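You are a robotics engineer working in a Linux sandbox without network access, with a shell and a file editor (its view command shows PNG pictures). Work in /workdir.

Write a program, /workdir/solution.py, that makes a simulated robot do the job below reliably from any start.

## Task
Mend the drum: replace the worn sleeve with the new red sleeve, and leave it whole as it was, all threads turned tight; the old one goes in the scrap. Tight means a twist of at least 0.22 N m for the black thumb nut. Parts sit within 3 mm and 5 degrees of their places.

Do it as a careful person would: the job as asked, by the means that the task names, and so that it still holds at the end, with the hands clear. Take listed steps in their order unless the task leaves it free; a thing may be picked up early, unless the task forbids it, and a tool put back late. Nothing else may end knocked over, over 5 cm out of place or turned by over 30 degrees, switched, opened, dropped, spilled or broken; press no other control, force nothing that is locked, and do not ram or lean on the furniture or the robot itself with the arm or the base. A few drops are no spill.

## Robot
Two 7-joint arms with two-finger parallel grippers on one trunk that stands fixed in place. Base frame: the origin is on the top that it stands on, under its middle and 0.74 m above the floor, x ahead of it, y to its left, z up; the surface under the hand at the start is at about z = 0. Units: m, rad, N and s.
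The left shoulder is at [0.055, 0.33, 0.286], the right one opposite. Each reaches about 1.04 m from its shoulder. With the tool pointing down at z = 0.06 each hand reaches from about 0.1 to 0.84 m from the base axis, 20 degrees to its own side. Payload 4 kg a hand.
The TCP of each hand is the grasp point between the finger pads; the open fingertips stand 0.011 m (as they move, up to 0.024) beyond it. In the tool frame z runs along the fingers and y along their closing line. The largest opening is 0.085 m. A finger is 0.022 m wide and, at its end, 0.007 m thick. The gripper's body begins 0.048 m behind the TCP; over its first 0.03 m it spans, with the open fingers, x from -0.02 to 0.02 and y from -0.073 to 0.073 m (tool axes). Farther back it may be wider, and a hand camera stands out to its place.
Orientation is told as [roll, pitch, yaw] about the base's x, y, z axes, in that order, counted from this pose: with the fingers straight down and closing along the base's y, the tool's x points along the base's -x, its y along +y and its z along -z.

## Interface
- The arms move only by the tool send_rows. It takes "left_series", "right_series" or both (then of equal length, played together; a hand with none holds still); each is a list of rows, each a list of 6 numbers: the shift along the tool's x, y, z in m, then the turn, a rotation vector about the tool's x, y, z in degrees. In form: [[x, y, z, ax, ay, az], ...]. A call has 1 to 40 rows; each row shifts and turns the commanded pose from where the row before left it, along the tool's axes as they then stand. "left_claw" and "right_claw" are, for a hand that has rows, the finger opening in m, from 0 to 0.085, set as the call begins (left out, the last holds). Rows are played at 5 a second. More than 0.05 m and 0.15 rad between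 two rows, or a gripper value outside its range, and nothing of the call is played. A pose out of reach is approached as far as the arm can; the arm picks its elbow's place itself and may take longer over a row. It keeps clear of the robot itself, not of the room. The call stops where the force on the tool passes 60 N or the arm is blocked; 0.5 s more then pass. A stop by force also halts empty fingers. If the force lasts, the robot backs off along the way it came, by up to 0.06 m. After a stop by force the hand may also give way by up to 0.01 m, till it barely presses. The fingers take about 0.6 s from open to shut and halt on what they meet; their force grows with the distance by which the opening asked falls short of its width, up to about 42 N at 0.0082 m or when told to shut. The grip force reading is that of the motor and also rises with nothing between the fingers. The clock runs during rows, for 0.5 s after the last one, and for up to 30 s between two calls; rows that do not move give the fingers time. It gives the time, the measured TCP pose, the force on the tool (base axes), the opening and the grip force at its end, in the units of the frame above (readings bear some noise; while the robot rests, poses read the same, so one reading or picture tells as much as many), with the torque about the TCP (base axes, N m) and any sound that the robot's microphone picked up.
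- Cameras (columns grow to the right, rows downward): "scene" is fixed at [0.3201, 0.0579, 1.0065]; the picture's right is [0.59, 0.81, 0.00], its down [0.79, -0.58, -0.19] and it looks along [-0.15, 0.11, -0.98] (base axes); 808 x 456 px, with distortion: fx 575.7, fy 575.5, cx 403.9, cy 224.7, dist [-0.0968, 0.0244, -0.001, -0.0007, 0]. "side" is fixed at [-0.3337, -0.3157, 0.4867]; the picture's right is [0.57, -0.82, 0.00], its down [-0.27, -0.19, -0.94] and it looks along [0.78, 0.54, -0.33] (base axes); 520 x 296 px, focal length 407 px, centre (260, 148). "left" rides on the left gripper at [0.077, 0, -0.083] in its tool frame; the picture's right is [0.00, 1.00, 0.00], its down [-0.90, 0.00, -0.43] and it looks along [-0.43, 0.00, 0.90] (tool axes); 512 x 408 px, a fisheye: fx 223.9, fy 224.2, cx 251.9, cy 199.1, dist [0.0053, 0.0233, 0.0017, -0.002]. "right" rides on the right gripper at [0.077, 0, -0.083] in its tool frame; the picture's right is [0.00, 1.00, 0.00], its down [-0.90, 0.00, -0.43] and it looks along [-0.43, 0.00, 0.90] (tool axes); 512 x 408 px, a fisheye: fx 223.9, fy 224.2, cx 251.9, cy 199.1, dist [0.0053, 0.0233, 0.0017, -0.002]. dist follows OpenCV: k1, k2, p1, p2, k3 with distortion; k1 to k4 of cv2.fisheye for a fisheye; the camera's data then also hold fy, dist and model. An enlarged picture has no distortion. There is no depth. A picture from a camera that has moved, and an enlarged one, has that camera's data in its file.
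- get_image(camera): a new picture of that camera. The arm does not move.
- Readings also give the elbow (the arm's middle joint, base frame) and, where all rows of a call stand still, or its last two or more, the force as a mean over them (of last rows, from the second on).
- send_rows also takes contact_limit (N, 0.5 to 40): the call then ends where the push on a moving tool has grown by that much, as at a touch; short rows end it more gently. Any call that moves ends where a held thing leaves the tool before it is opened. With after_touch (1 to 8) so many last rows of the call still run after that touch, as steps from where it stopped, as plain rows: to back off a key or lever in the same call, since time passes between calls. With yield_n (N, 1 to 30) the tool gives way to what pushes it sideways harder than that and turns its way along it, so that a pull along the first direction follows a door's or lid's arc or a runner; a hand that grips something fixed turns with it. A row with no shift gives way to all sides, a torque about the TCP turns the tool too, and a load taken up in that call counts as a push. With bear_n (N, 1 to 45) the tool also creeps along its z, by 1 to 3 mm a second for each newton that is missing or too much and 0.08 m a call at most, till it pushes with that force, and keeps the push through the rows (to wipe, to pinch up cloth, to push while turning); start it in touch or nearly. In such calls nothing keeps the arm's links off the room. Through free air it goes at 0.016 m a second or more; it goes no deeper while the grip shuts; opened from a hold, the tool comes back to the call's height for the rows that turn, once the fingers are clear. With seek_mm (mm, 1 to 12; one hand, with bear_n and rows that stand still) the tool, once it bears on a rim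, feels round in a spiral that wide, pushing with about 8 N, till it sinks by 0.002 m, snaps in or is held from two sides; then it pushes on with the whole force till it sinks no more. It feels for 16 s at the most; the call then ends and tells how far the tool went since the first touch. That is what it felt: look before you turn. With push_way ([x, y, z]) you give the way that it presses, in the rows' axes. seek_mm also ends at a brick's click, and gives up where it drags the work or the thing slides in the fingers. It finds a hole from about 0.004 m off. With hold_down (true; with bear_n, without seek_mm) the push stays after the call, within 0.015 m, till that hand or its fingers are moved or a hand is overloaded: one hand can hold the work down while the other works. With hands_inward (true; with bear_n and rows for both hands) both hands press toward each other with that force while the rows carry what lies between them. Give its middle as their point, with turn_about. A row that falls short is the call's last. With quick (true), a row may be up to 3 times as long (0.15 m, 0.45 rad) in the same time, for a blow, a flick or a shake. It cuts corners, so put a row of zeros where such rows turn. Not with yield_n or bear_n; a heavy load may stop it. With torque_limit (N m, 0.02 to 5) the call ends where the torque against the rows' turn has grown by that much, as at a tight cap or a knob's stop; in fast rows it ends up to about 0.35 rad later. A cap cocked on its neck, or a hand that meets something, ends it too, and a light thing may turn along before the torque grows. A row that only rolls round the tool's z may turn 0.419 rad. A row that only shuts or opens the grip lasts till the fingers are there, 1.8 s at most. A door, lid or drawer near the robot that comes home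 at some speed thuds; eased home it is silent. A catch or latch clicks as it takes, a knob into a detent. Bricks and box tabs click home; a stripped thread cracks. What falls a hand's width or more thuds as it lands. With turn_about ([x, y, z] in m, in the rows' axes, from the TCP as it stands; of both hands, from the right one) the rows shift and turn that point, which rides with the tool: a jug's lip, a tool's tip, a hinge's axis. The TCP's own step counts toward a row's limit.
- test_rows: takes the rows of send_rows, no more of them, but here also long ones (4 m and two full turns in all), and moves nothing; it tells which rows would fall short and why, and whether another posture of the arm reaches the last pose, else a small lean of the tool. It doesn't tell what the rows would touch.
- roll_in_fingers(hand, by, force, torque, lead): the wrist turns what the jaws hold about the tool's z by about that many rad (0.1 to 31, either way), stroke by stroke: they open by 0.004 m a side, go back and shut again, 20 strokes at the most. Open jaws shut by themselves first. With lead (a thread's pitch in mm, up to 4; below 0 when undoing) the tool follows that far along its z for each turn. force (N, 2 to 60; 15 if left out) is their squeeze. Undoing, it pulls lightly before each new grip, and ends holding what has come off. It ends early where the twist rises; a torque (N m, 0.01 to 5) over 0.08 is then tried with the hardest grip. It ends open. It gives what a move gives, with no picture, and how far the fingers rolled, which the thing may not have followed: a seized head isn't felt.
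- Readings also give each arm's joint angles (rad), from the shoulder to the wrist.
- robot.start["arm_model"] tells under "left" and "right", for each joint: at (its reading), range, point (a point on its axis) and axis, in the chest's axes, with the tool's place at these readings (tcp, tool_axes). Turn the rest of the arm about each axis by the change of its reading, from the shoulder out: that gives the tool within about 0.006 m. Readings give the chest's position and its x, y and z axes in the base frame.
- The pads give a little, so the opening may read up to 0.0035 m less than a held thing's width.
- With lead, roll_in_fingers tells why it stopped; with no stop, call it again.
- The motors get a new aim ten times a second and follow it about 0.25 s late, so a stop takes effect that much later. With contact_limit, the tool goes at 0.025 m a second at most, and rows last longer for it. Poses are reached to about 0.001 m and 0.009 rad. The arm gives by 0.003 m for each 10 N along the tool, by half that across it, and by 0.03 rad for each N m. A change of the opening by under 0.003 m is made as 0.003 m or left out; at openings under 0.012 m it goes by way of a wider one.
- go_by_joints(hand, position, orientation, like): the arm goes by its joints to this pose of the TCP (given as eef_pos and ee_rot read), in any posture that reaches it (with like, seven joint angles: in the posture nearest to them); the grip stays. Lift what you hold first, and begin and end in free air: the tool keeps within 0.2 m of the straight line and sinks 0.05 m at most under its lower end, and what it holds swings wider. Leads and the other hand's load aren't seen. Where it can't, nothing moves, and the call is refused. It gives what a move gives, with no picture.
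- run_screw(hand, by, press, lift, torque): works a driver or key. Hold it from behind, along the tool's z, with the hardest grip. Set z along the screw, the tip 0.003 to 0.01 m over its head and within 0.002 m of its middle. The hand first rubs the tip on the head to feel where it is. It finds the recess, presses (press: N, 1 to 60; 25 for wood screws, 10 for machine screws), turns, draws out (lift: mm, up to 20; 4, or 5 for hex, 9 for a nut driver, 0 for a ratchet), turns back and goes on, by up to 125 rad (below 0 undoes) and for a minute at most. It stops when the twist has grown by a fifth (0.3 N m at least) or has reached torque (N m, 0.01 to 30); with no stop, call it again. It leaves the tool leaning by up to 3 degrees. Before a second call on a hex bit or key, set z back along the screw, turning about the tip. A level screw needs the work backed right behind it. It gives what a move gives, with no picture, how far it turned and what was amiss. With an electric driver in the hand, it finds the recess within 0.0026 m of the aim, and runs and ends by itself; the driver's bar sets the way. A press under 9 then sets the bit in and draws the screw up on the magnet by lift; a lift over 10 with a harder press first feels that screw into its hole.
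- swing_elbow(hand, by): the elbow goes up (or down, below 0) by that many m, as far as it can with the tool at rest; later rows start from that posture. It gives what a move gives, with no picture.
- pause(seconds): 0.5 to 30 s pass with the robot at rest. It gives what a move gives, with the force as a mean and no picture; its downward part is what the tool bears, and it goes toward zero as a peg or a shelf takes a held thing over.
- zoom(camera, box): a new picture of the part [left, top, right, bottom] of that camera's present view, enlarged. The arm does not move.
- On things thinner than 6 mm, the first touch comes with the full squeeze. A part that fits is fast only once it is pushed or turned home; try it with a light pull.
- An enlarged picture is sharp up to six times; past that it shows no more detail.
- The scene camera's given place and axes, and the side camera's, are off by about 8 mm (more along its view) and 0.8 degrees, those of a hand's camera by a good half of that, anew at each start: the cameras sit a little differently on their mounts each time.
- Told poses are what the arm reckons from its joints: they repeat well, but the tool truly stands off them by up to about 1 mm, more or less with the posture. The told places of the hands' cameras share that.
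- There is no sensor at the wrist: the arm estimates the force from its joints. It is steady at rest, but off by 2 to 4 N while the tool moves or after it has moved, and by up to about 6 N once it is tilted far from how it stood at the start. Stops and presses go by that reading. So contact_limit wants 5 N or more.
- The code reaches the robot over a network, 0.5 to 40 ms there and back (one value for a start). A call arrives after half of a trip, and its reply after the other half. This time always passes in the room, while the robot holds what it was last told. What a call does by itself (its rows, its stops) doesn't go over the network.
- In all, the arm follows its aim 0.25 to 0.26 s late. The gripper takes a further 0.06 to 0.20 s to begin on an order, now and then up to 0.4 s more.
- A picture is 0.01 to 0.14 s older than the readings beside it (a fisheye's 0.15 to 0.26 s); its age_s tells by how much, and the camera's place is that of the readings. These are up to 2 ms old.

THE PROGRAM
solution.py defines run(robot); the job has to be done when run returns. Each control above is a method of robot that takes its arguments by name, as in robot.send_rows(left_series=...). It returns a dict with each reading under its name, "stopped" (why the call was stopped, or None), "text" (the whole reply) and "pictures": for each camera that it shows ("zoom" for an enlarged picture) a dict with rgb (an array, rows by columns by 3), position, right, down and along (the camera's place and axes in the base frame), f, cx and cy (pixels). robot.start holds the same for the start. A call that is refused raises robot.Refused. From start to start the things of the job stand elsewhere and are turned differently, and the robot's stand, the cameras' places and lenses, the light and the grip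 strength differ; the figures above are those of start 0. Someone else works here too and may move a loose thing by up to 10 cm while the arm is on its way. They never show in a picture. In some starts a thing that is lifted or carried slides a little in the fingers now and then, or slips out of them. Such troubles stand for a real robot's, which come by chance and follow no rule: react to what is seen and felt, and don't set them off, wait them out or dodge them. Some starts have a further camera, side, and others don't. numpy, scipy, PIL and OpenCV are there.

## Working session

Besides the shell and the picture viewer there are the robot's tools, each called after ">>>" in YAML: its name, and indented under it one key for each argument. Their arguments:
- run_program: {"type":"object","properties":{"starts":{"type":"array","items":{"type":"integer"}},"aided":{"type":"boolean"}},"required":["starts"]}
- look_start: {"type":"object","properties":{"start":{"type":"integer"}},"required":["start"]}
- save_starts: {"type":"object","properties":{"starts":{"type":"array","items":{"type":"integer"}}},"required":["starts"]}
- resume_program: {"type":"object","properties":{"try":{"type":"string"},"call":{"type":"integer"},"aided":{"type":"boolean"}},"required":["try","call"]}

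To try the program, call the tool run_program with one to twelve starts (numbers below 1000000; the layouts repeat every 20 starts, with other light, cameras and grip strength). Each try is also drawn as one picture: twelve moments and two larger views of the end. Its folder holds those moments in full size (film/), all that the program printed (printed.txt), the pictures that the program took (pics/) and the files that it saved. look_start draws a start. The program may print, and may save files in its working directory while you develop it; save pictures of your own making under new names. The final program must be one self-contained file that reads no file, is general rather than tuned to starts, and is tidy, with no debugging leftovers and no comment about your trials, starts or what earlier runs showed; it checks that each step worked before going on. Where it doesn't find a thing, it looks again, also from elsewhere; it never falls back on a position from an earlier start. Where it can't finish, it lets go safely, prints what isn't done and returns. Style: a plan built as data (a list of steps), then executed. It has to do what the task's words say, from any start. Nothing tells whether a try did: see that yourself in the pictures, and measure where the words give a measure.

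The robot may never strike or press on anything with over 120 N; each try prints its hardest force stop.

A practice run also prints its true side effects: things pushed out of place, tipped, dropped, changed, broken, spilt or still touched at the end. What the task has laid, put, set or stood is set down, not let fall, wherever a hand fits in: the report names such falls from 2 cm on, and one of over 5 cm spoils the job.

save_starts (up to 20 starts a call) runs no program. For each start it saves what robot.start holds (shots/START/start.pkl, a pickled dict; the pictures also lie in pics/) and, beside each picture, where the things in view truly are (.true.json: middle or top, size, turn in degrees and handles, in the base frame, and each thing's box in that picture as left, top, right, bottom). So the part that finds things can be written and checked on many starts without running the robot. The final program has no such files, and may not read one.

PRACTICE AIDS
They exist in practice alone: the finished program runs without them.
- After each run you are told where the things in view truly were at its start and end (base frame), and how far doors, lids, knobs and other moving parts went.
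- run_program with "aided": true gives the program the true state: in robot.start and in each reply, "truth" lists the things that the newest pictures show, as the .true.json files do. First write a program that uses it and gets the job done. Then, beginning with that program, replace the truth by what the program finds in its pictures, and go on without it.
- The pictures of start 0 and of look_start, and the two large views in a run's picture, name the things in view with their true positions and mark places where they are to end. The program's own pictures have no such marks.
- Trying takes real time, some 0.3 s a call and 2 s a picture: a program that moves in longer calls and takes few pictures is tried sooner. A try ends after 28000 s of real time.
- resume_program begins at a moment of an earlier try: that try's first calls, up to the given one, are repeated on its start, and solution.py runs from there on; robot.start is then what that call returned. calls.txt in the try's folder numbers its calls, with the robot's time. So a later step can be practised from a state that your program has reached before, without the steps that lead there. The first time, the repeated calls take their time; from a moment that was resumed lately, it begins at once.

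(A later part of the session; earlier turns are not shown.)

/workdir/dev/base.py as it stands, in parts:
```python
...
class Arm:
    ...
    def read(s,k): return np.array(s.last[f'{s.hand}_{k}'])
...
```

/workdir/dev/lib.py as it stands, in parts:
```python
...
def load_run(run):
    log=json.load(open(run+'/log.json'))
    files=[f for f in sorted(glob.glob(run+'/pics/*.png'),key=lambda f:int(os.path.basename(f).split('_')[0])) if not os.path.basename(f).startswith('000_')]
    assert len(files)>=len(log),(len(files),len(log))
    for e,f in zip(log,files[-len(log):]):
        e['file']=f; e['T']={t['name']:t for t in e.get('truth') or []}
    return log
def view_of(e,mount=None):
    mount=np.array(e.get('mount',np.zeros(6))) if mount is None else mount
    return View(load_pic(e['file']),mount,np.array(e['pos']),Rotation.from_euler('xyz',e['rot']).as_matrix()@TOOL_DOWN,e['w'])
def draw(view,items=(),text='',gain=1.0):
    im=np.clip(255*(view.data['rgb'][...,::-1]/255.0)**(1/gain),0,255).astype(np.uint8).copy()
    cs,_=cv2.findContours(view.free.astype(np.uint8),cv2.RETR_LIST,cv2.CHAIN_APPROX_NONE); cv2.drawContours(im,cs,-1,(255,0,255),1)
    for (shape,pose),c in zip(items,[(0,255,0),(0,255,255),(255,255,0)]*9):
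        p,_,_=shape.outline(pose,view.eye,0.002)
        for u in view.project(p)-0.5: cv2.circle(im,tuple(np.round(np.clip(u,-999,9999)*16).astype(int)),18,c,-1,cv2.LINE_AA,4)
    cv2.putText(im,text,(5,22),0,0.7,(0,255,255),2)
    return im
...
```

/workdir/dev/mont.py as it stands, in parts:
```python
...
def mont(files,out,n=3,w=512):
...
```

View /tmp/a.png

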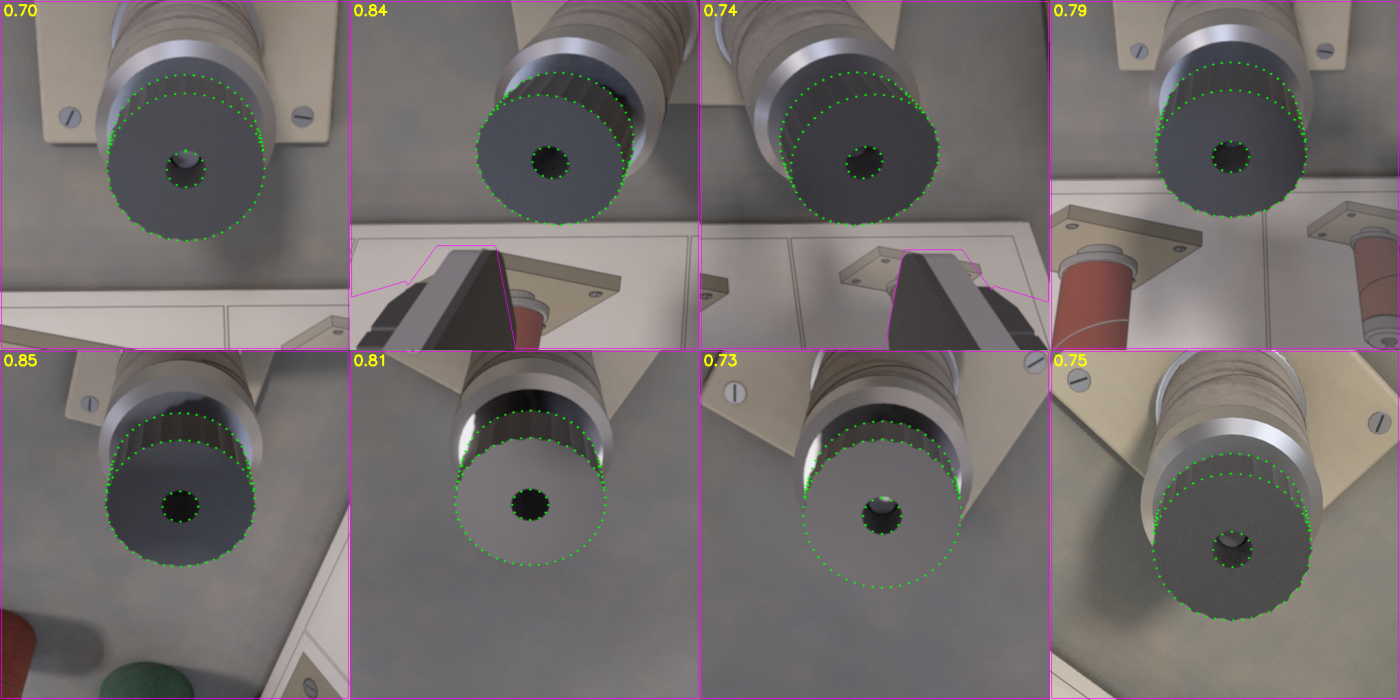

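```bash
cd /workdir; ls . src dev runs; cat src/10_head.py src/20_shapes.py src/30_view.py src/40_fit.py
```

```text
.:
dev
pics
runs
shots
solution.py
src
start0

dev:
base.py
c1.py
e1.py
e2.py
e3.py
e4.py
e5.py
e6.py
fk.py
lib.py
mont.py
mounts.pkl
ortho.py
t_cal.py

runs:
002_start1
003_start1
004_start1
005_start1
006_start1
007_start0
007_start13
008_start11
008_start13
008_start15
008_start17
008_start19
008_start2
008_start5
008_start8
009_start17
009_start5
010_start22
010_start23
010_start25
010_start28
010_start31
010_start33
010_start35
010_start37
010_start39
010_start40
010_start47
010_start54

src:
10_head.py
20_shapes.py
30_view.py
40_fit.py
"""Change the sleeve of a sanding drum with the right arm and its hand camera."""
from dataclasses import dataclass, field

import cv2
import numpy as np
from scipy import ndimage, optimize
from scipy.spatial.transform import Rotation

MM = 0.001
X, Y, Z = np.eye(3)
TOOL_DOWN = np.diag([-1.0, 1.0, -1.0])


class Trouble(Exception):
    """A step did not work out; it may be tried again."""


def unit(v):
    return v / np.linalg.norm(v)


def turn(vector):
    return Rotation.from_rotvec(vector).as_matrix()


def angle_between(a, b):
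    return float(np.arctan2(np.linalg.norm(np.cross(a, b)), a @ b))


def at_height(point, z):
    return np.array([point[0], point[1], z])


def flat_distance(a, b):
    return float(np.hypot(a[0] - b[0], a[1] - b[1]))


def heading(angle):
    return np.array([np.cos(angle), np.sin(angle), 0.0])


def offsets(*spans):
    """All sums of steps along the given (direction, reach, step) spans."""
    result = np.zeros((1, 3))
    for direction, reach, step in spans:
        count = int(round(reach / step))
        line = np.outer(np.arange(-count, count + 1) * step, direction)
        result = (result[:, None] + line).reshape(-1, 3)
    return result


# ---------------------------------------------------------------- the parts

@dataclass(frozen=True)
class Pose:
    """Where a round part is: its middle, and the way from its foot to its top."""
    middle: np.ndarray
    axis: np.ndarray

    @property
    def tilt(self):
        return angle_between(self.axis, Z)


class Shape:
    """A round part, as a stack of tubes (bore radius, radius, foot, top; in mm)."""

    def __init__(self, tubes, rims):
        self.length = max(tube[3] for tube in tubes) * MM
        self.radius = max(tube[1] for tube in tubes) * MM
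        self.tubes = np.array(tubes) * MM - [0, 0, self.length / 2, self.length / 2]
        self.rims = [(r * MM, z * MM - self.length / 2, weight) for r, z, weight in rims]

    def standing(self, place, foot=0.0):
        return Pose(at_height(place, foot + self.length / 2), Z)

    def depth(self, axis):
        """How far the part reaches below its middle."""
        side = np.sqrt(max(0.0, 1 - axis[2] ** 2))
        return max(r * side - z * axis[2] for _, r, *ends in self.tubes for z in ends)

    def outline(self, pose, eye, spacing):
        """Points, tangents and weights of the edges that can be seen from eye."""
        u = unit(np.cross(pose.axis, eye - pose.middle) + 1e-9 * X)
        frame = np.array([u, np.cross(pose.axis, u), pose.axis])
        eye = frame @ (eye - pose.middle)
        pieces = []
        for r, z, weight in self.rims:
            count = max(12, int(2 * np.pi * r / spacing))
            a = np.linspace(0, 2 * np.pi, count, endpoint=False)
            pieces.append(np.c_[r * np.cos(a), r * np.sin(a), 0 * a + z,
                                -np.sin(a), np.cos(a), 0 * a, 0 * a + weight * 2 * np.pi * r / count])
        for _, r, foot, top in self.tubes:
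            if abs(eye[1]) > 1.05 * r and top - foot > 4 * MM:
                count = max(3, int((top - foot) / spacing))
                z = foot + (np.arange(count) + 0.5) * (top - foot) / count
                y = r * r / eye[1]
                for x in np.sqrt(r * r - y * y) * np.array([-1, 1]):
                    pieces.append(np.c_[np.tile([x, y], (count, 1)), z,
                                        np.tile([0, 0, 1, (top - foot) / count], (count, 1))])
        edges = np.vstack(pieces)
        edges = edges[~self.hides(edges[:, :3], eye)]
        return edges[:, :3] @ frame + pose.middle, edges[:, 3:6] @ frame, edges[:, 6]

    def hides(self, points, eye, skin=0.3 * MM):
        """Which points (in the part's own axes) the part itself hides from eye."""
        ray = eye - points
        ray[np.abs(ray[:, 2]) < 1e-9, 2] = 1e-9
        nearest = -np.sum(points[:, :2] * ray[:, :2], 1) / (np.sum(ray[:, :2] ** 2, 1) + 1e-12)
        hidden = np.zeros(len(points), bool)
        for bore, r, foot, top in self.tubes:
            ends = (np.array([[foot + 0.1 * skin], [top - 0.1 * skin]]) - points[:, 2]) / ray[:, 2]
            enter, leave = np.clip(np.sort(ends, 0), 0, 1)
            radii = [np.linalg.norm(points[:, :2] + t[:, None] * ray[:, :2], axis=1)
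                     for t in (enter, leave, np.clip(nearest, enter, leave))]
            hidden |= (leave > enter) & (radii[2] < r - skin) & (np.maximum(*radii[:2]) > bore + skin)
        return hidden


NUT = Shape([(4, 10, 0, 9), (4, 16.8, 9, 23)],
            [(4, 23, 4), (16.6, 23, 1), (16.6, 9, 1), (10, 0, 1), (4, 0, 3)])
WASHER = Shape([(6.8, 21.4, 0, 11.3), (6.8, 18.7, 11.3, 14)],
               [(6.8, 14, 2), (18.7, 14, 1), (21.4, 11.3, 1), (21.4, 0, 1), (6.8, 0, 1)])
SLEEVE = Shape([(19.6, 21.4, 0, 75)],
               [(19.6, 75, 1), (21.4, 75, 1), (19.6, 0, 1), (21.4, 0, 1)])

SLEEVE_SEAT, WASHER_SEAT, NUT_SEAT = 24 * MM, 100 * MM, 114 * MM


# ---------------------------------------------------------------- pictures

def fingertip(opening):
    """How far the fingertips stand beyond the TCP at this opening."""
    return float(np.interp(opening, [0, 0.02, 0.035, 0.045, 0.06, 0.075, 0.085],
                           [0.024, 0.024, 0.0232, 0.0222, 0.0195, 0.015, 0.011]))


def gripper_blocks(opening):
    """Corners of the convex pieces of the gripper, in tool axes."""
    half, tip = opening / 2, fingertip(opening)
    blocks = [[(0.022, y, z) for y in (-0.04, 0.04) for z in (-0.047, -0.075)] + [(0.04, 0, -0.09)]]
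    for side in (-1, 1):
        pad = [(0.0115, half + y, z) for y in (-0.0003, 0.009) for z in (tip + 0.001, tip - 0.039)]
        link = [(0.02, half + 0.001, tip - 0.036), (0.02, half + 0.03, tip - 0.036), (0.02, 0.004, -0.058),
                (0.02, 0.07, -0.07), (0.009, half + 0.012, tip - 0.005)]
        blocks += [[(x, side * y, z) for x, y, z in block] for block in (pad, link)]
    return [np.array(block + [(-x, y, z) for x, y, z in block]) for block in blocks]


class Camera:
    """The geometry of a picture; mount is the camera's error of place and turn."""

    def __init__(self, data, mount):
        self.data = data
        self.remount(mount)

    def remount(self, mount):
        told = np.array([self.data[key] for key in ("right", "down", "along")], float).T
        self.axes = told @ turn(mount[3:])
        self.eye = self.data["position"] + told @ mount[:3]

    def project(self, points):
        local = (points - self.eye) @ self.axes
        if self.data.get("model") == "fisheye":
            r = np.hypot(local[..., 0], local[..., 1]) + 1e-12
            theta = np.arctan2(r, local[..., 2])
            scale = theta * np.polyval([*self.data["dist"][3::-1], 1], theta ** 2) / r
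        else:
            scale = 1 / np.maximum(local[..., 2], 1e-3)
        focus = [self.data["f"], self.data.get("fy", self.data["f"])]
        return local[..., :2] * scale[..., None] * focus + [self.data["cx"], self.data["cy"]]

    def pixels_per_metre(self, point):
        step = unit(np.cross(point - self.eye, self.axes[:, 1])) * MM
        return float(np.linalg.norm(self.project(point + step) - self.project(point)) / MM)


def sample(image, pixels):
    """Values of an image at any array of pixel places; zero outside it."""
    flat = pixels.reshape(-1, 2).astype(np.float32) - 0.5
    padded = np.pad(flat, ((0, -len(flat) % 256), (0, 0))).reshape(-1, 256, 2)
    values = cv2.remap(image, padded, None, cv2.INTER_LINEAR)
    return values.reshape((-1,) + image.shape[2:])[:len(flat)].reshape(pixels.shape[:-1] + image.shape[2:])


class View(Camera):
    """A picture of the hand camera, with the gripper masked out."""

    def __init__(self, picture, mount, tcp, tool, opening):
        super().__init__(picture, mount)
        self.tcp, self.tool = tcp, tool
        self.light = np.log(np.asarray(picture["rgb"], np.float32) + 10)
        self.tensors = {}
        free = np.zeros(self.light.shape[:2], np.uint8)
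        free[2:-2, 2:-2] = 1
        if picture.get("model") == "fisheye":
            rows, columns = np.indices(free.shape)
            free[np.hypot(columns - picture["cx"], rows - picture["cy"]) > 1.1 * picture["f"]] = 0
        for block in gripper_blocks(opening):
            corners = np.clip(self.project(block @ tool.T + tcp), -20000, 20000)
            cv2.fillConvexPoly(free, cv2.convexHull(np.round(corners).astype(np.int32)), 0)
        self.free = free.astype(np.float32)

    def sees(self, points):
        return sample(self.free, self.project(points)) > 0.99

    def colours(self, points):
        return sample(self.light, self.project(points))

    def edge(self, pixels, normals, blur):
        """How well the picture's edges at these pixels agree with the normals."""
        blur = round(1.4 ** round(np.log(max(blur, 0.7)) / np.log(1.4)), 2)
        if blur not in self.tensors:
            smooth = cv2.GaussianBlur(self.light, (0, 0), blur)
            gain = np.hypot(blur, 1.0) / 8
            gx, gy = cv2.Sobel(smooth, -1, 1, 0) * gain, cv2.Sobel(smooth, -1, 0, 1) * gain
            self.tensors[blur] = np.dstack([(gx * gx).mean(2), (gx * gy).mean(2), (gy * gy).mean(2)]) \
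                * self.free[..., None]
        xx, xy, yy = np.moveaxis(sample(self.tensors[blur], pixels), -1, 0)
        nx, ny = normals[..., 0], normals[..., 1]
        across = np.maximum(xx * nx * nx + 2 * xy * nx * ny + yy * ny * ny, 0)
        return np.maximum(np.sqrt(across) - 0.8 * np.sqrt(np.maximum(xx + yy - across, 0)), 0)

    def outline(self, shape, pose, spacing):
        """The part's edges in this picture: points, normals in the picture, weights."""
        points, tangents, weights = shape.outline(pose, self.eye, spacing)
        along = self.project(points + 1e-4 * tangents) - self.project(points)
        length = np.linalg.norm(along, axis=1) + 1e-9
        weights = weights * np.minimum(1, length / 1e-4 / self.pixels_per_metre(pose.middle))
        return points, np.c_[-along[:, 1], along[:, 0]] / length[:, None], weights


# ---------------------------------------------------------------- fitting parts to pictures

FAINT_EDGE = 0.025


@dataclass
class Fit:
    pose: Pose
    quality: float
    evidence: float


def slack(shift, tilt, axes=np.eye(3)):
    """The stiffness that holds a fit near its guess: leeway in m and in rad, along the given axes."""
    stiffness = np.zeros((6, 6))
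    stiffness[:3, :3] = axes @ np.diag(1 / np.square(shift)) @ axes.T
    stiffness[3:, 3:] = axes @ np.diag(1 / np.square(tilt)) @ axes.T
    return stiffness


RESTING = slack([0.02, 0.02, 0.0003], [0.003, 0.003, 0.3])
LOOSE = slack([0.02, 0.02, 0.005], [0.2, 0.2, 0.3])


def rate(shape, views, pose):
    """The share of the part's outline that the pictures show, and how much outline that is."""
    found = total = 0.0
    for view in views:
        points, normals, weights = view.outline(shape, pose, 1.5 * MM)
        weights = weights * view.sees(points)
        scale = view.pixels_per_metre(pose.middle)
        steps = np.linspace(-1, 1, 3)[:, None, None] * max(0.5, 0.25 * MM * scale)
        strength = view.edge(view.project(points) + steps * normals, normals, 0.2 * MM * scale).max(0)
        found += weights @ (strength / (strength + FAINT_EDGE))
        total += weights.sum()
    return Fit(pose, found / (total + 1e-9), (found - 0.25 * total) / len(views))


def align(shape, views, guess, stiffness, reach=2.5 * MM):
    """Pull the part's outline onto the nearest edges of the pictures."""
    pose, moved = guess, np.zeros(6)
    for window in np.r_[np.geomspace(reach, 0.7 * MM, 6), [0.6 * MM] * 3]:
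        rows, gaps, trust = [], [], []
        for view in views:
            points, normals, weights = view.outline(shape, pose, 1.0 * MM)
            scale, pixels = view.pixels_per_metre(pose.middle), view.project(points)
            steps = np.linspace(-1, 1, 25) * max(window * scale, 1.5)
            strength = view.edge(pixels + steps[:, None, None] * normals, normals, 0.2 * window * scale)
            peaks = (strength[1:-1] >= strength[:-2]) & (strength[1:-1] > strength[2:])
            merit = peaks * (strength / (strength + 2 * FAINT_EDGE))[1:-1]
            best = np.argmax(merit * np.exp(-(steps[1:-1, None] / steps[-1]) ** 2), 0)
            index = np.arange(len(points))
            before, peak, after = (strength[best + k, index] for k in range(3))
            between = np.clip(0.5 * (after - before) / (2 * peak - before - after + 1e-9), -0.5, 0.5)
            gaps.append((steps[best + 1] + between * (steps[1] - steps[0])) / scale)
            slope = np.stack([np.sum((view.project(points + 1e-4 * d) - pixels) * normals, 1)
                              for d in (X, Y, Z)], 1) / (1e-4 * scale)
            rows.append(np.c_[slope, np.cross(points - pose.middle, slope)])
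            trust.append(weights * merit[best, index] * view.sees(points) / (10 * MM) / (0.15 * MM) ** 2)
        rows, gaps, trust = np.vstack(rows), np.concatenate(gaps), np.concatenate(trust)
        step = np.zeros(6)
        for _ in range(4):
            weights = trust / (1 + ((gaps - rows @ step) / (0.5 * window)) ** 2)
            step = np.linalg.solve((rows.T * weights) @ rows + stiffness,
                                   rows.T @ (weights * gaps) - stiffness @ moved)
        moved += step
        pose = Pose(pose.middle + step[:3], turn(step[3:]) @ pose.axis)
    return rate(shape, views, pose)


def sweep(shape, views, guess, shifts, grain):
    """How well the outline matches at each of many shifts of the guess."""
    scores = np.zeros(len(shifts))
    for view in views:
        points, normals, weights = view.outline(shape, guess, 3.5 * MM)
        pixels = view.project(points + shifts[:, None])
        strength = view.edge(pixels, normals, 0.45 * grain * view.pixels_per_metre(guess.middle))
        scores += (strength / (strength + 2 * FAINT_EDGE) - 0.25 * sample(view.free, pixels)) @ weights
    return scores


def search(shape, views, guesses, shifts, grain, stiffness, keep=5):
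    """The fits that grow from the most promising shifts of the guesses, the best first."""
    seeds = []
    for guess in guesses:
        scores = sweep(shape, views, guess, shifts, grain)
        for _ in range(3):
            best = int(np.argmax(scores))
            seeds.append((scores[best], Pose(guess.middle + shifts[best], guess.axis)))
            scores[np.linalg.norm(shifts - shifts[best], axis=1) < 2.5 * grain] = -np.inf
    seeds.sort(key=lambda seed: -seed[0])
    fits = [align(shape, views, pose, stiffness, 1.2 * grain) for _, pose in seeds[:keep]]
    return sorted(fits, key=lambda fit: -fit.evidence)


def calibrate(views, tops, mount):
    """The camera's mount error and the nut's top, from where each picture showed that top."""
    pixels = [view.project(top) for view, top in zip(views, tops)]
    cameras = [Camera(view.data, mount) for view in views]
    start = np.mean(tops, 0)

    def errors(state):
        parts = [state[:3] / (6 * MM), state[3:6] / 0.01, [(state[8] - NUT_SEAT - NUT.length) / (1 * MM)]]
        for camera, pixel in zip(cameras, pixels):
            camera.remount(state[:6])
            parts.append((camera.project(state[6:]) - pixel) / camera.pixels_per_metre(start) / (0.15 * MM))
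        return np.concatenate(parts)

    result = optimize.least_squares(errors, np.r_[mount, start], x_scale=MM, loss="soft_l1", f_scale=2)
    return result.x[:6], result.x[6:], float(np.abs(result.fun[7:]).max() * 0.15 * MM)
```

```bash
cd /workdir; cat dev/lib.py dev/base.py dev/c1.py dev/fk.py dev/t_cal.py dev/ortho.py dev/mont.py
```

```text
import glob, json, os, sys, time
for _f in sorted(glob.glob('/workdir/src/*.py')): exec(compile(open(_f).read(),_f,'exec'))
sys.path.insert(0,'/workdir/dev')
from mont import mont
def load_pic(f):
    d=json.load(open(f[:-4]+'.json'))
    d={k:(np.array(v) if isinstance(v,list) else v) for k,v in d.items()}
    d['rgb']=cv2.imread(f)[...,::-1].copy(); return d
def load_run(run):
    log=json.load(open(run+'/log.json'))
    files=[f for f in sorted(glob.glob(run+'/pics/*.png'),key=lambda f:int(os.path.basename(f).split('_')[0])) if not os.path.basename(f).startswith('000_')]
    assert len(files)>=len(log),(len(files),len(log))
    for e,f in zip(log,files[-len(log):]):
        e['file']=f; e['T']={t['name']:t for t in e.get('truth') or []}
    return log
def view_of(e,mount=None):
    mount=np.array(e.get('mount',np.zeros(6))) if mount is None else mount
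    return View(load_pic(e['file']),mount,np.array(e['pos']),Rotation.from_euler('xyz',e['rot']).as_matrix()@TOOL_DOWN,e['w'])
def draw(view,items=(),text='',gain=1.0):
    im=np.clip(255*(view.data['rgb'][...,::-1]/255.0)**(1/gain),0,255).astype(np.uint8).copy()
    cs,_=cv2.findContours(view.free.astype(np.uint8),cv2.RETR_LIST,cv2.CHAIN_APPROX_NONE); cv2.drawContours(im,cs,-1,(255,0,255),1)
    for (shape,pose),c in zip(items,[(0,255,0),(0,255,255),(255,255,0)]*9):
        p,_,_=shape.outline(pose,view.eye,0.002)
        for u in view.project(p)-0.5: cv2.circle(im,tuple(np.round(np.clip(u,-999,9999)*16).astype(int)),18,c,-1,cv2.LINE_AA,4)
    cv2.putText(im,text,(5,22),0,0.7,(0,255,255),2)
    return im
np.set_printoptions(precision=2,suppress=True,linewidth=170)
import numpy as np, cv2, pickle
from scipy.spatial.transform import Rotation as Rot
R0 = np.diag([-1.0, 1.0, -1.0])
def ori(yaw=0.0, pitch=0.0, roll=0.0):
    return Rot.from_euler('z', yaw).as_matrix() @ Rot.from_euler('xy', [roll, pitch]).as_matrix() @ R0
class Arm:
    def __init__(s, robot, hand):
        s.robot=robot; s.hand=hand; s.last=robot.start
        s.sync()
    def read(s,k): return np.array(s.last[f'{s.hand}_{k}'])
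    def sync(s):
        s.p=s.read('eef_pos'); s.R=Rot.from_euler('xyz',s.read('ee_rot')).as_matrix()@R0
    def rows(s,p,R,step=0.03,turn=0.14):
        rv=Rot.from_matrix(s.R.T@R).as_rotvec()
        n=max(1,int(np.ceil(max(np.linalg.norm(p-s.p)/step,np.linalg.norm(rv)/turn))))
        out=[]
        for i in range(n):
            Ri=s.R@Rot.from_rotvec(rv*i/n).as_matrix()
            out.append([float(v) for v in list(Ri.T@(p-s.p)/n)+list(np.degrees(rv/n))])
        return out
    def send(s,rows,claw=None,**kw):
        a={f'{s.hand}_series':rows}
        if claw is not None: a[f'{s.hand}_claw']=claw
        s.last=s.robot.send_rows(**a,**kw)
        return s.last
    def move(s,p=None,R=None,claw=None,step=0.03,turn=0.14,hold=0,**kw):
        p=s.p if p is None else np.array(p,float); R=s.R if R is None else R
        rows=s.rows(p,R,step,turn)+[[0]*6]*hold
        for i in range(0,len(rows),40):
            r=s.send(rows[i:i+40],claw,**kw)
            if r['stopped']:
                s.sync(); return r
        s.p,s.R=p,R
        return r
    def show(s,tag=''):
        r=s.last
        print(tag,'t',r['time'],'pos',s.read('eef_pos'),'rot',s.read('ee_rot'),'F',s.read('force'),'T',s.read('ft_torque'),'w',s.read('grip_width'),'gf',s.read('grasp_force'),'q',s.read('joint angles'),'stopped',r['stopped'])
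def project(cam,P):
    P=np.atleast_2d(P)-cam['position']
    x,y,z=P@cam['right'],P@cam['down'],P@cam['along']
    m=cam.get('model'); d=cam.get('dist')
    if m=='fisheye':
        r=np.hypot(x,y); t=np.arctan2(r,z); t2=t*t
        k=t*(1+t2*(d[0]+t2*(d[1]+t2*(d[2]+t2*d[3]))))/np.maximum(r,1e-12)
        a,b=x*k,y*k
    else:
        a,b=x/z,y/z
        if m=='radial':
            r2=a*a+b*b; k=1+r2*(d[0]+r2*(d[1]+r2*d[4]))
            a,b=a*k+2*d[2]*a*b+d[3]*(r2+2*a*a), b*k+d[2]*(r2+2*b*b)+2*d[3]*a*b
    return np.stack([cam['f']*a+cam['cx'],cam.get('fy',cam['f'])*b+cam['cy']],-1)
def zoom_at(robot,camname,cam,P,half):
    u,v=project(cam,P)[0]
    return robot.zoom(camera=camname,box=[int(u-half),int(v-half*0.8),int(u+half),int(v+half*0.8)])
def fk(model,q,chest):
    R=np.eye(3); t=np.zeros(3); pts=[]
    for a0,a,p,ax in zip(model['at'],q,model['point'],model['axis']):
        p=np.array(p); pts.append(R@p+t+chest)
        Q=Rot.from_rotvec(np.array(ax)/np.linalg.norm(ax)*(a-a0)).as_matrix()
        t=t+R@(p-Q@p); R=R@Q
    return R@model['tcp']+t+chest, R@np.array(model['tool_axes']).T, np.array(pts)
import json
def run(robot):
    log=[]; out=open('log.txt','w')
    T={t['name']:t for t in robot.start['truth']}
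    A=Arm(robot,'right'); L=Arm(robot,'left')
    def chk(r,tag):
        bad=[l for l in r['text'].split('\n') if 'reach' in l or 'stopped' in l]
        if bad: print(tag,bad)
        print(tag,r['left_elbow'],r['right_elbow'],r['right_joint angles'],file=out)
    def rec(r,tag):
        log.append(dict(tag=tag,pos=A.last['right_eef_pos'],rot=A.last['right_ee_rot'],w=A.last['right_grip_width'],truth=r['truth']))
        for t in r['truth']: T[t['name']]=t
    def wide(tag):
        r=robot.get_image(camera='right'); rec(r,tag); return r['pictures']['right']
    base=robot.start['pictures']['right']
    Rt=Rot.from_euler('xyz',robot.start['right_ee_rot']).as_matrix()@R0
    mount={k:Rt.T@base[k] for k in ('right','down','along')}; mount['position']=Rt.T@(base['position']-robot.start['right_eef_pos'])
    def zoom(P,rad,tag):
        R=Rot.from_euler('xyz',A.read('ee_rot')).as_matrix()@R0
        cam=dict(base); cam.update({k:R@v for k,v in mount.items()}); cam['position']=cam['position']+A.read('eef_pos')
        u,v=project(cam,P)[0]; h=224*rad/np.linalg.norm(cam['position']-P)
        rec(robot.zoom(camera='right',box=[max(0,int(u-h)),max(0,int(v-h)),min(512,int(u+h)),min(408,int(v+h))]),tag)
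    chk(A.move([0.28,-0.17,0.34],ori(0),hold=2),'A')
    q=np.array(robot.start['left_joint angles']); q1=0.6*q[0]; q7=np.clip(q[6],-2.4,2.4)
    for g in ([q1,0,q1-0.8,1.3,0,1.7,q7],[q1,0,q1-0.8,0.8,0,0.6,q7]):
        p,R,_=fk(robot.start['arm_model']['left'],g,np.array(robot.start['chest position']))
        r=robot.go_by_joints(hand='left',position=p.tolist(),orientation=Rot.from_matrix(R@R0.T).as_euler('xyz').tolist(),like=[float(v) for v in g])
        chk(r,'L'); print(np.round(g,2),r['left_joint angles'],r['time'],file=out)
    wide('survey')
    for p,y in (([0.21,0.02,0.34],0),([0.21,0.19,0.34],0),([0.25,0.19,0.34],-1.5),([0.35,0.05,0.34],-1.5),([0.22,-0.08,0.34],-1.5)):
        chk(A.move(p,ori(y),hold=2),'B'); wide('survey')
    d=np.array(T['black thumb nut']['centre']); d[2]=0.137
    for yaw,off in ((0,(0,0,0.11)),(0,(0,0.05,0.06)),(0,(0,-0.05,0.06)),(0,(0,0,0.03)),(-1.3,(0,0,0.03)),(-2.6,(0,0,0.03)),(-2.6,(0,0,0.11))):
        chk(A.move(d+off,ori(yaw),hold=2),'cal'); zoom(d,0.036,'cal')
    A.move(d+[0,0,0.11],ori(-1.3)); chk(A.move(d+[0,0,0.11],ori(0)),'back')
    s=np.array(T['red sleeve']['centre'])
    chk(A.move(s*[1,1,0]+[0,0,0.24],ori(0),hold=2),'red'); zoom(s,0.075,'red')
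    json.dump(log,open('log.json','w'))
import sys; sys.path.insert(0,'/workdir/dev')
from base import *
import json
def fk(model,q,chest):
    R=np.eye(3); t=np.zeros(3); pts=[]
    for a0,a,p,ax in zip(model['at'],q,model['point'],model['axis']):
        p=np.array(p); pts.append(R@p+t+chest)
        Q=Rot.from_rotvec(np.array(ax)/np.linalg.norm(ax)*(a-a0)).as_matrix()
        t=t+R@(p-Q@p); R=R@Q
    return R@model['tcp']+t+chest, R@np.array(model['tool_axes']).T, np.array(pts)
if __name__=='__main__':
  for s in range(20):
    st=pickle.load(open(f'shots/{s}/start.pkl','rb')); m=st['arm_model']['left']; q=np.array(st['left_joint angles']); c=np.array(st['chest position'])
    turned=s in (11,13,14,17); n=np.array([.707,.707,0]) if turned else np.array([0,1,0]); wall=0.49 if s in (0,5) else 0.44
    q1=0.6*q[0]; q7=np.clip(q[6],-2.4,2.4)
    legs=[q,np.array([q1,0,q1-0.8,1.3,0,1.7,q7]),np.array([q1,0,q1-0.8,0.8,0,0.6,q7])]
    worst=9; low=9; ymin=9
    for a,b in zip(legs,legs[1:]):
        for u in np.linspace(0,1,20):
            p,R,pts=fk(m,a+(b-a)*u,c)
            hand=[p+R@v for v in ([0,.05,0.01],[0,-.05,0.01],[0,.075,-.06],[0,-.075,-.06],[.1,0,-.08],[-.065,0,-.08])]
            worst=min(worst,wall-max(np.max(pts[2:]@n)+0.05,np.max(np.array(hand)@n))); low=min(low,p[2])
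        print(p.round(2),end=' ')
    p0,R,pts=fk(m,q,c)
    print(s,'clear',round(worst,3),'start',round(wall-np.max(pts[2:]@n)-0.05,3),'low',round(low-p0[2],3),np.abs(R-R0).max().round(3))
exec(open('/workdir/dev/lib.py').read())
import pickle
ims=[]; res={}
for run in sorted(glob.glob('/workdir/runs/010_*')+glob.glob('/workdir/runs/009_*')):
    log=load_run(run); E=[e for e in log if e['tag']=='cal']
    d=np.array(E[0]['T']['black thumb nut']['centre']); mount=np.zeros(6); views=[]; tops=[]; place=d; t0=time.time(); q=[]
    for e in E:
        v=view_of(e,mount)
        f=search(NUT,[v],[NUT.standing(place,NUT_SEAT)],offsets((X,0.015,0.0015),(Y,0.015,0.0015)),0.0015,slack([.02,.02,.01],[.005,.005,.3]))[0]
        views.append(v); tops.append(f.pose.middle+f.pose.axis*NUT.length/2); q.append(f.quality)
        if run[-2:] in('25','37'): ims.append(draw(v,[(NUT,f.pose)],f'{f.quality:.2f}',1.5))
    mount,top,err=calibrate(views,tops,mount)
    zs=[]
    for v in views:
        v.remount(mount); zs.append(align(NUT,[v],Pose(top-Z*NUT.length/2,Z),slack([.02,.02,.01],[.005,.005,.3]),0.001).pose.middle[2]+NUT.length/2)
    print(run[-7:],mount[:3]*1e3,mount[3:]*1e3,(top-at_height(d,0.137))*1e3,'err %.2f'%(err*1e3),np.array(q),(np.array(zs)-top[2])*1e3,'%.1f'%(time.time()-t0))
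    res[run]=(mount,top)
pickle.dump(res,open('/workdir/dev/mounts.pkl','wb'))
mont(ims[:7]+ims[-7:-6],'/tmp/a.png',4,350)
import sys; sys.path.insert(0,'/workdir/dev')
from base import *
def ortho(cam,z=0.0,x=(-0.2,0.7),y=(-0.4,0.65),res=0.002):
    X,Y=np.meshgrid(np.arange(x[1],x[0],-res),np.arange(y[1],y[0],-res),indexing='ij')
    uv=project(cam,np.stack([X,Y,X*0+z],-1).reshape(-1,3)).reshape(X.shape+(2,)).astype(np.float32)
    im=cv2.remap(cam['rgb'][...,::-1].copy(),uv[...,0],uv[...,1],cv2.INTER_LINEAR)
    for gx in np.arange(-0.2,0.7,0.1):
        for gy in np.arange(-0.4,0.65,0.1):
            cv2.circle(im,(int((y[1]-gy)/res),int((x[1]-gx)/res)),2,(0,255,255) if abs(gx)>.01 and abs(gy)>.01 else (0,0,255),-1)
    return im
if __name__=='__main__':
    ims=[]
    for s,c in ((5,'left'),(1,'left'),(11,'scene'),(8,'scene')):
        ims.append(ortho(pickle.load(open(f'shots/{s}/start.pkl','rb'))['pictures'][c]))
    cv2.imwrite('/tmp/a.png',np.vstack([np.hstack(ims[:2]),np.hstack(ims[2:])]))
import sys,cv2,numpy as np
def mont(files,out,n=3,w=512):
    ims=[]
    for f in files:
        i=cv2.imread(f) if isinstance(f,str) else f
        s=w/i.shape[1]
        i=cv2.resize(i,None,fx=s,fy=s,interpolation=cv2.INTER_AREA if s<1 else cv2.INTER_CUBIC)
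        if isinstance(f,str): cv2.putText(i,'/'.join(f.split('/')[-3:]).replace('/pics','')[:-4],(4,14),0,0.45,(0,255,255),1)
        ims.append(i)
    h=max(i.shape[0] for i in ims)
    ims=[np.pad(i,((0,h-i.shape[0]),(0,w-i.shape[1]),(0,0))) for i in ims]
    while len(ims)%n: ims.append(np.zeros_like(ims[0]))
    cv2.imwrite(out,np.vstack([np.hstack(ims[i:i+n]) for i in range(0,len(ims),n)]))
if __name__=='__main__':
    mont(sys.argv[4:],sys.argv[1],int(sys.argv[2]),int(sys.argv[3]))
```

```bash
cd /workdir; cat > /tmp/m.py <<'E'
exec(open('/workdir/dev/lib.py').read())
ims=[]
for run in ['010_start22','010_start33']:
    log=load_run('runs/'+run)
    for e in log[:6]: ims.append(draw(view_of(e),text=run[-2:]))
mont(ims,'/tmp/a.png',3,512)
for run in sorted(glob.glob('runs/010*')):
    log=load_run(run); T={}
    for e in log: T.update(e['T'])
    print(run[-2:],sorted(T))
print(T)
E
python /tmp/m.py
```

```text
22 ['black thumb nut', 'brown foot ring', 'clamp washer', 'domed knob', 'label barrel', 'leaflet', 'red cone ring', 'red sleeve', 'scrap', 'scrap tray', 'wide green sleeve', 'worn sleeve']
23 ['black thumb nut', 'brown foot ring', 'clamp washer', 'domed knob', 'label barrel', 'leaflet', 'red cone ring', 'red sleeve', 'scrap', 'scrap tray', 'wide green sleeve', 'worn sleeve']
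25 ['black thumb nut', 'brown foot ring', 'clamp washer', 'domed knob', 'label barrel', 'leaflet', 'red cone ring', 'red sleeve', 'scrap', 'scrap tray', 'wide green sleeve', 'worn sleeve']
28 ['black thumb nut', 'brown foot ring', 'clamp washer', 'domed knob', 'label barrel', 'leaflet', 'red cone ring', 'red sleeve', 'scrap', 'scrap tray', 'wide green sleeve', 'worn sleeve']
31 ['black thumb nut', 'clamp washer', 'domed knob', 'leaflet', 'red cone ring', 'red sleeve', 'scrap', 'scrap tray', 'wide green sleeve', 'worn sleeve']
33 ['black thumb nut', 'brown foot ring', 'clamp washer', 'domed knob', 'label barrel', 'leaflet', 'red cone ring', 'red sleeve', 'scrap', 'scrap tray', 'wide green sleeve', 'worn sleeve']
35 ['black thumb nut', 'brown foot ring', 'clamp washer', 'domed knob', 'label barrel', 'leaflet', 'red cone ring', 'red sleeve', 'scrap', 'scrap tray', 'wide green sleeve', 'worn sleeve']
37 ['black thumb nut', 'brown foot ring', 'clamp washer', 'domed knob', 'label barrel', 'leaflet', 'red cone ring', 'red sleeve', 'scrap', 'scrap tray', 'wide green sleeve', 'worn sleeve']
39 ['black thumb nut', 'brown foot ring', 'clamp washer', 'domed knob', 'label barrel', 'leaflet', 'red cone ring', 'red sleeve', 'scrap', 'scrap tray', 'wide green sleeve', 'worn sleeve']
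40 ['black thumb nut', 'brown foot ring', 'clamp washer', 'domed knob', 'label barrel', 'leaflet', 'red cone ring', 'red sleeve', 'scrap', 'scrap tray', 'wide green sleeve', 'worn sleeve']
47 ['black thumb nut', 'brown foot ring', 'clamp washer', 'domed knob', 'label barrel', 'leaflet', 'red cone ring', 'red sleeve', 'scrap', 'scrap tray', 'wide green sleeve', 'worn sleeve']
54 ['black thumb nut', 'brown foot ring', 'clamp washer', 'domed knob', 'label barrel', 'leaflet', 'red cone ring', 'red sleeve', 'scrap', 'scrap tray', 'wide green sleeve', 'worn sleeve']
{'red sleeve': {'name': 'red sleeve', 'centre': [0.174, -0.159, 0.038], 'size': [0.043, 0.043, 0.075], 'yaw': -133.0, 'tilt': 0, 'foot_top_z': [0.0, 0.075]}, 'clamp washer': {'name': 'clamp washer', 'centre': [0.202, -0.046, 0.107], 'size': [0.043, 0.043, 0.014], 'yaw': -135.0, 'tilt': 0, 'foot_top_z': [0.1, 0.114]}, 'black thumb nut': {'name': 'black thumb nut', 'centre': [0.202, -0.046, 0.125], 'size': [0.034, 0.034, 0.023], 'yaw': -135.0, 'tilt': 0, 'foot_top_z': [0.114, 0.137]}, 'worn sleeve': {'name': 'worn sleeve', 'centre': [0.202, -0.046, 0.062], 'size': [0.043, 0.043, 0.075], 'yaw': -135.0, 'tilt': 0, 'foot_top_z': [0.024, 0.099]}, 'scrap': {'name': 'scrap', 'top': [0.232, 0.12, 0.004], 'size': [0.12, 0.1], 'yaw': -119.0}, 'leaflet': {'name': 'leaflet', 'centre': [0.42, -0.14, 0.133], 'size': [0.42, 0.193, 0.265], 'yaw': -132.0, 'tilt': 0, 'foot_top_z': [0.0, 0.265]}, 'wide green sleeve': {'name': 'wide green sleeve', 'centre': [0.074, -0.23, 0.038], 'size': [0.056, 0.056, 0.075], 'yaw': 45.0, 'tilt': 0, 'foot_top_z': [0.0, 0.075]}, 'scrap tray': {'name': 'scrap tray', 'centre': [0.232, 0.12, 0.015], 'size': [0.13, 0.11, 0.03], 'yaw': -119.0, 'tilt': 0, 'foot_top_z': [0.0, 0.03]}, 'domed knob': {'name': 'domed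 knob', 'centre': [-0.088, -0.293, 0.016], 'size': [0.032, 0.032, 0.032], 'yaw': 45.0, 'tilt': 0, 'foot_top_z': [0.0, 0.032]}, 'red cone ring': {'name': 'red cone ring', 'centre': [-0.039, -0.343, 0.012], 'size': [0.039, 0.039, 0.024], 'yaw': -135.0, 'tilt': 0, 'foot_top_z': [0.0, 0.024]}, 'label barrel': {'name': 'label barrel', 'centre': [-0.088, -0.392, 0.015], 'size': [0.042, 0.042, 0.03], 'yaw': -135.0, 'tilt': 0, 'foot_top_z': [0.0, 0.03]}, 'brown foot ring': {'name': 'brown foot ring', 'centre': [-0.138, -0.343, 0.011], 'size': [0.029, 0.029, 0.022], 'yaw': -135.0, 'tilt': 0, 'foot_top_z': [0.0, 0.022]}}
```

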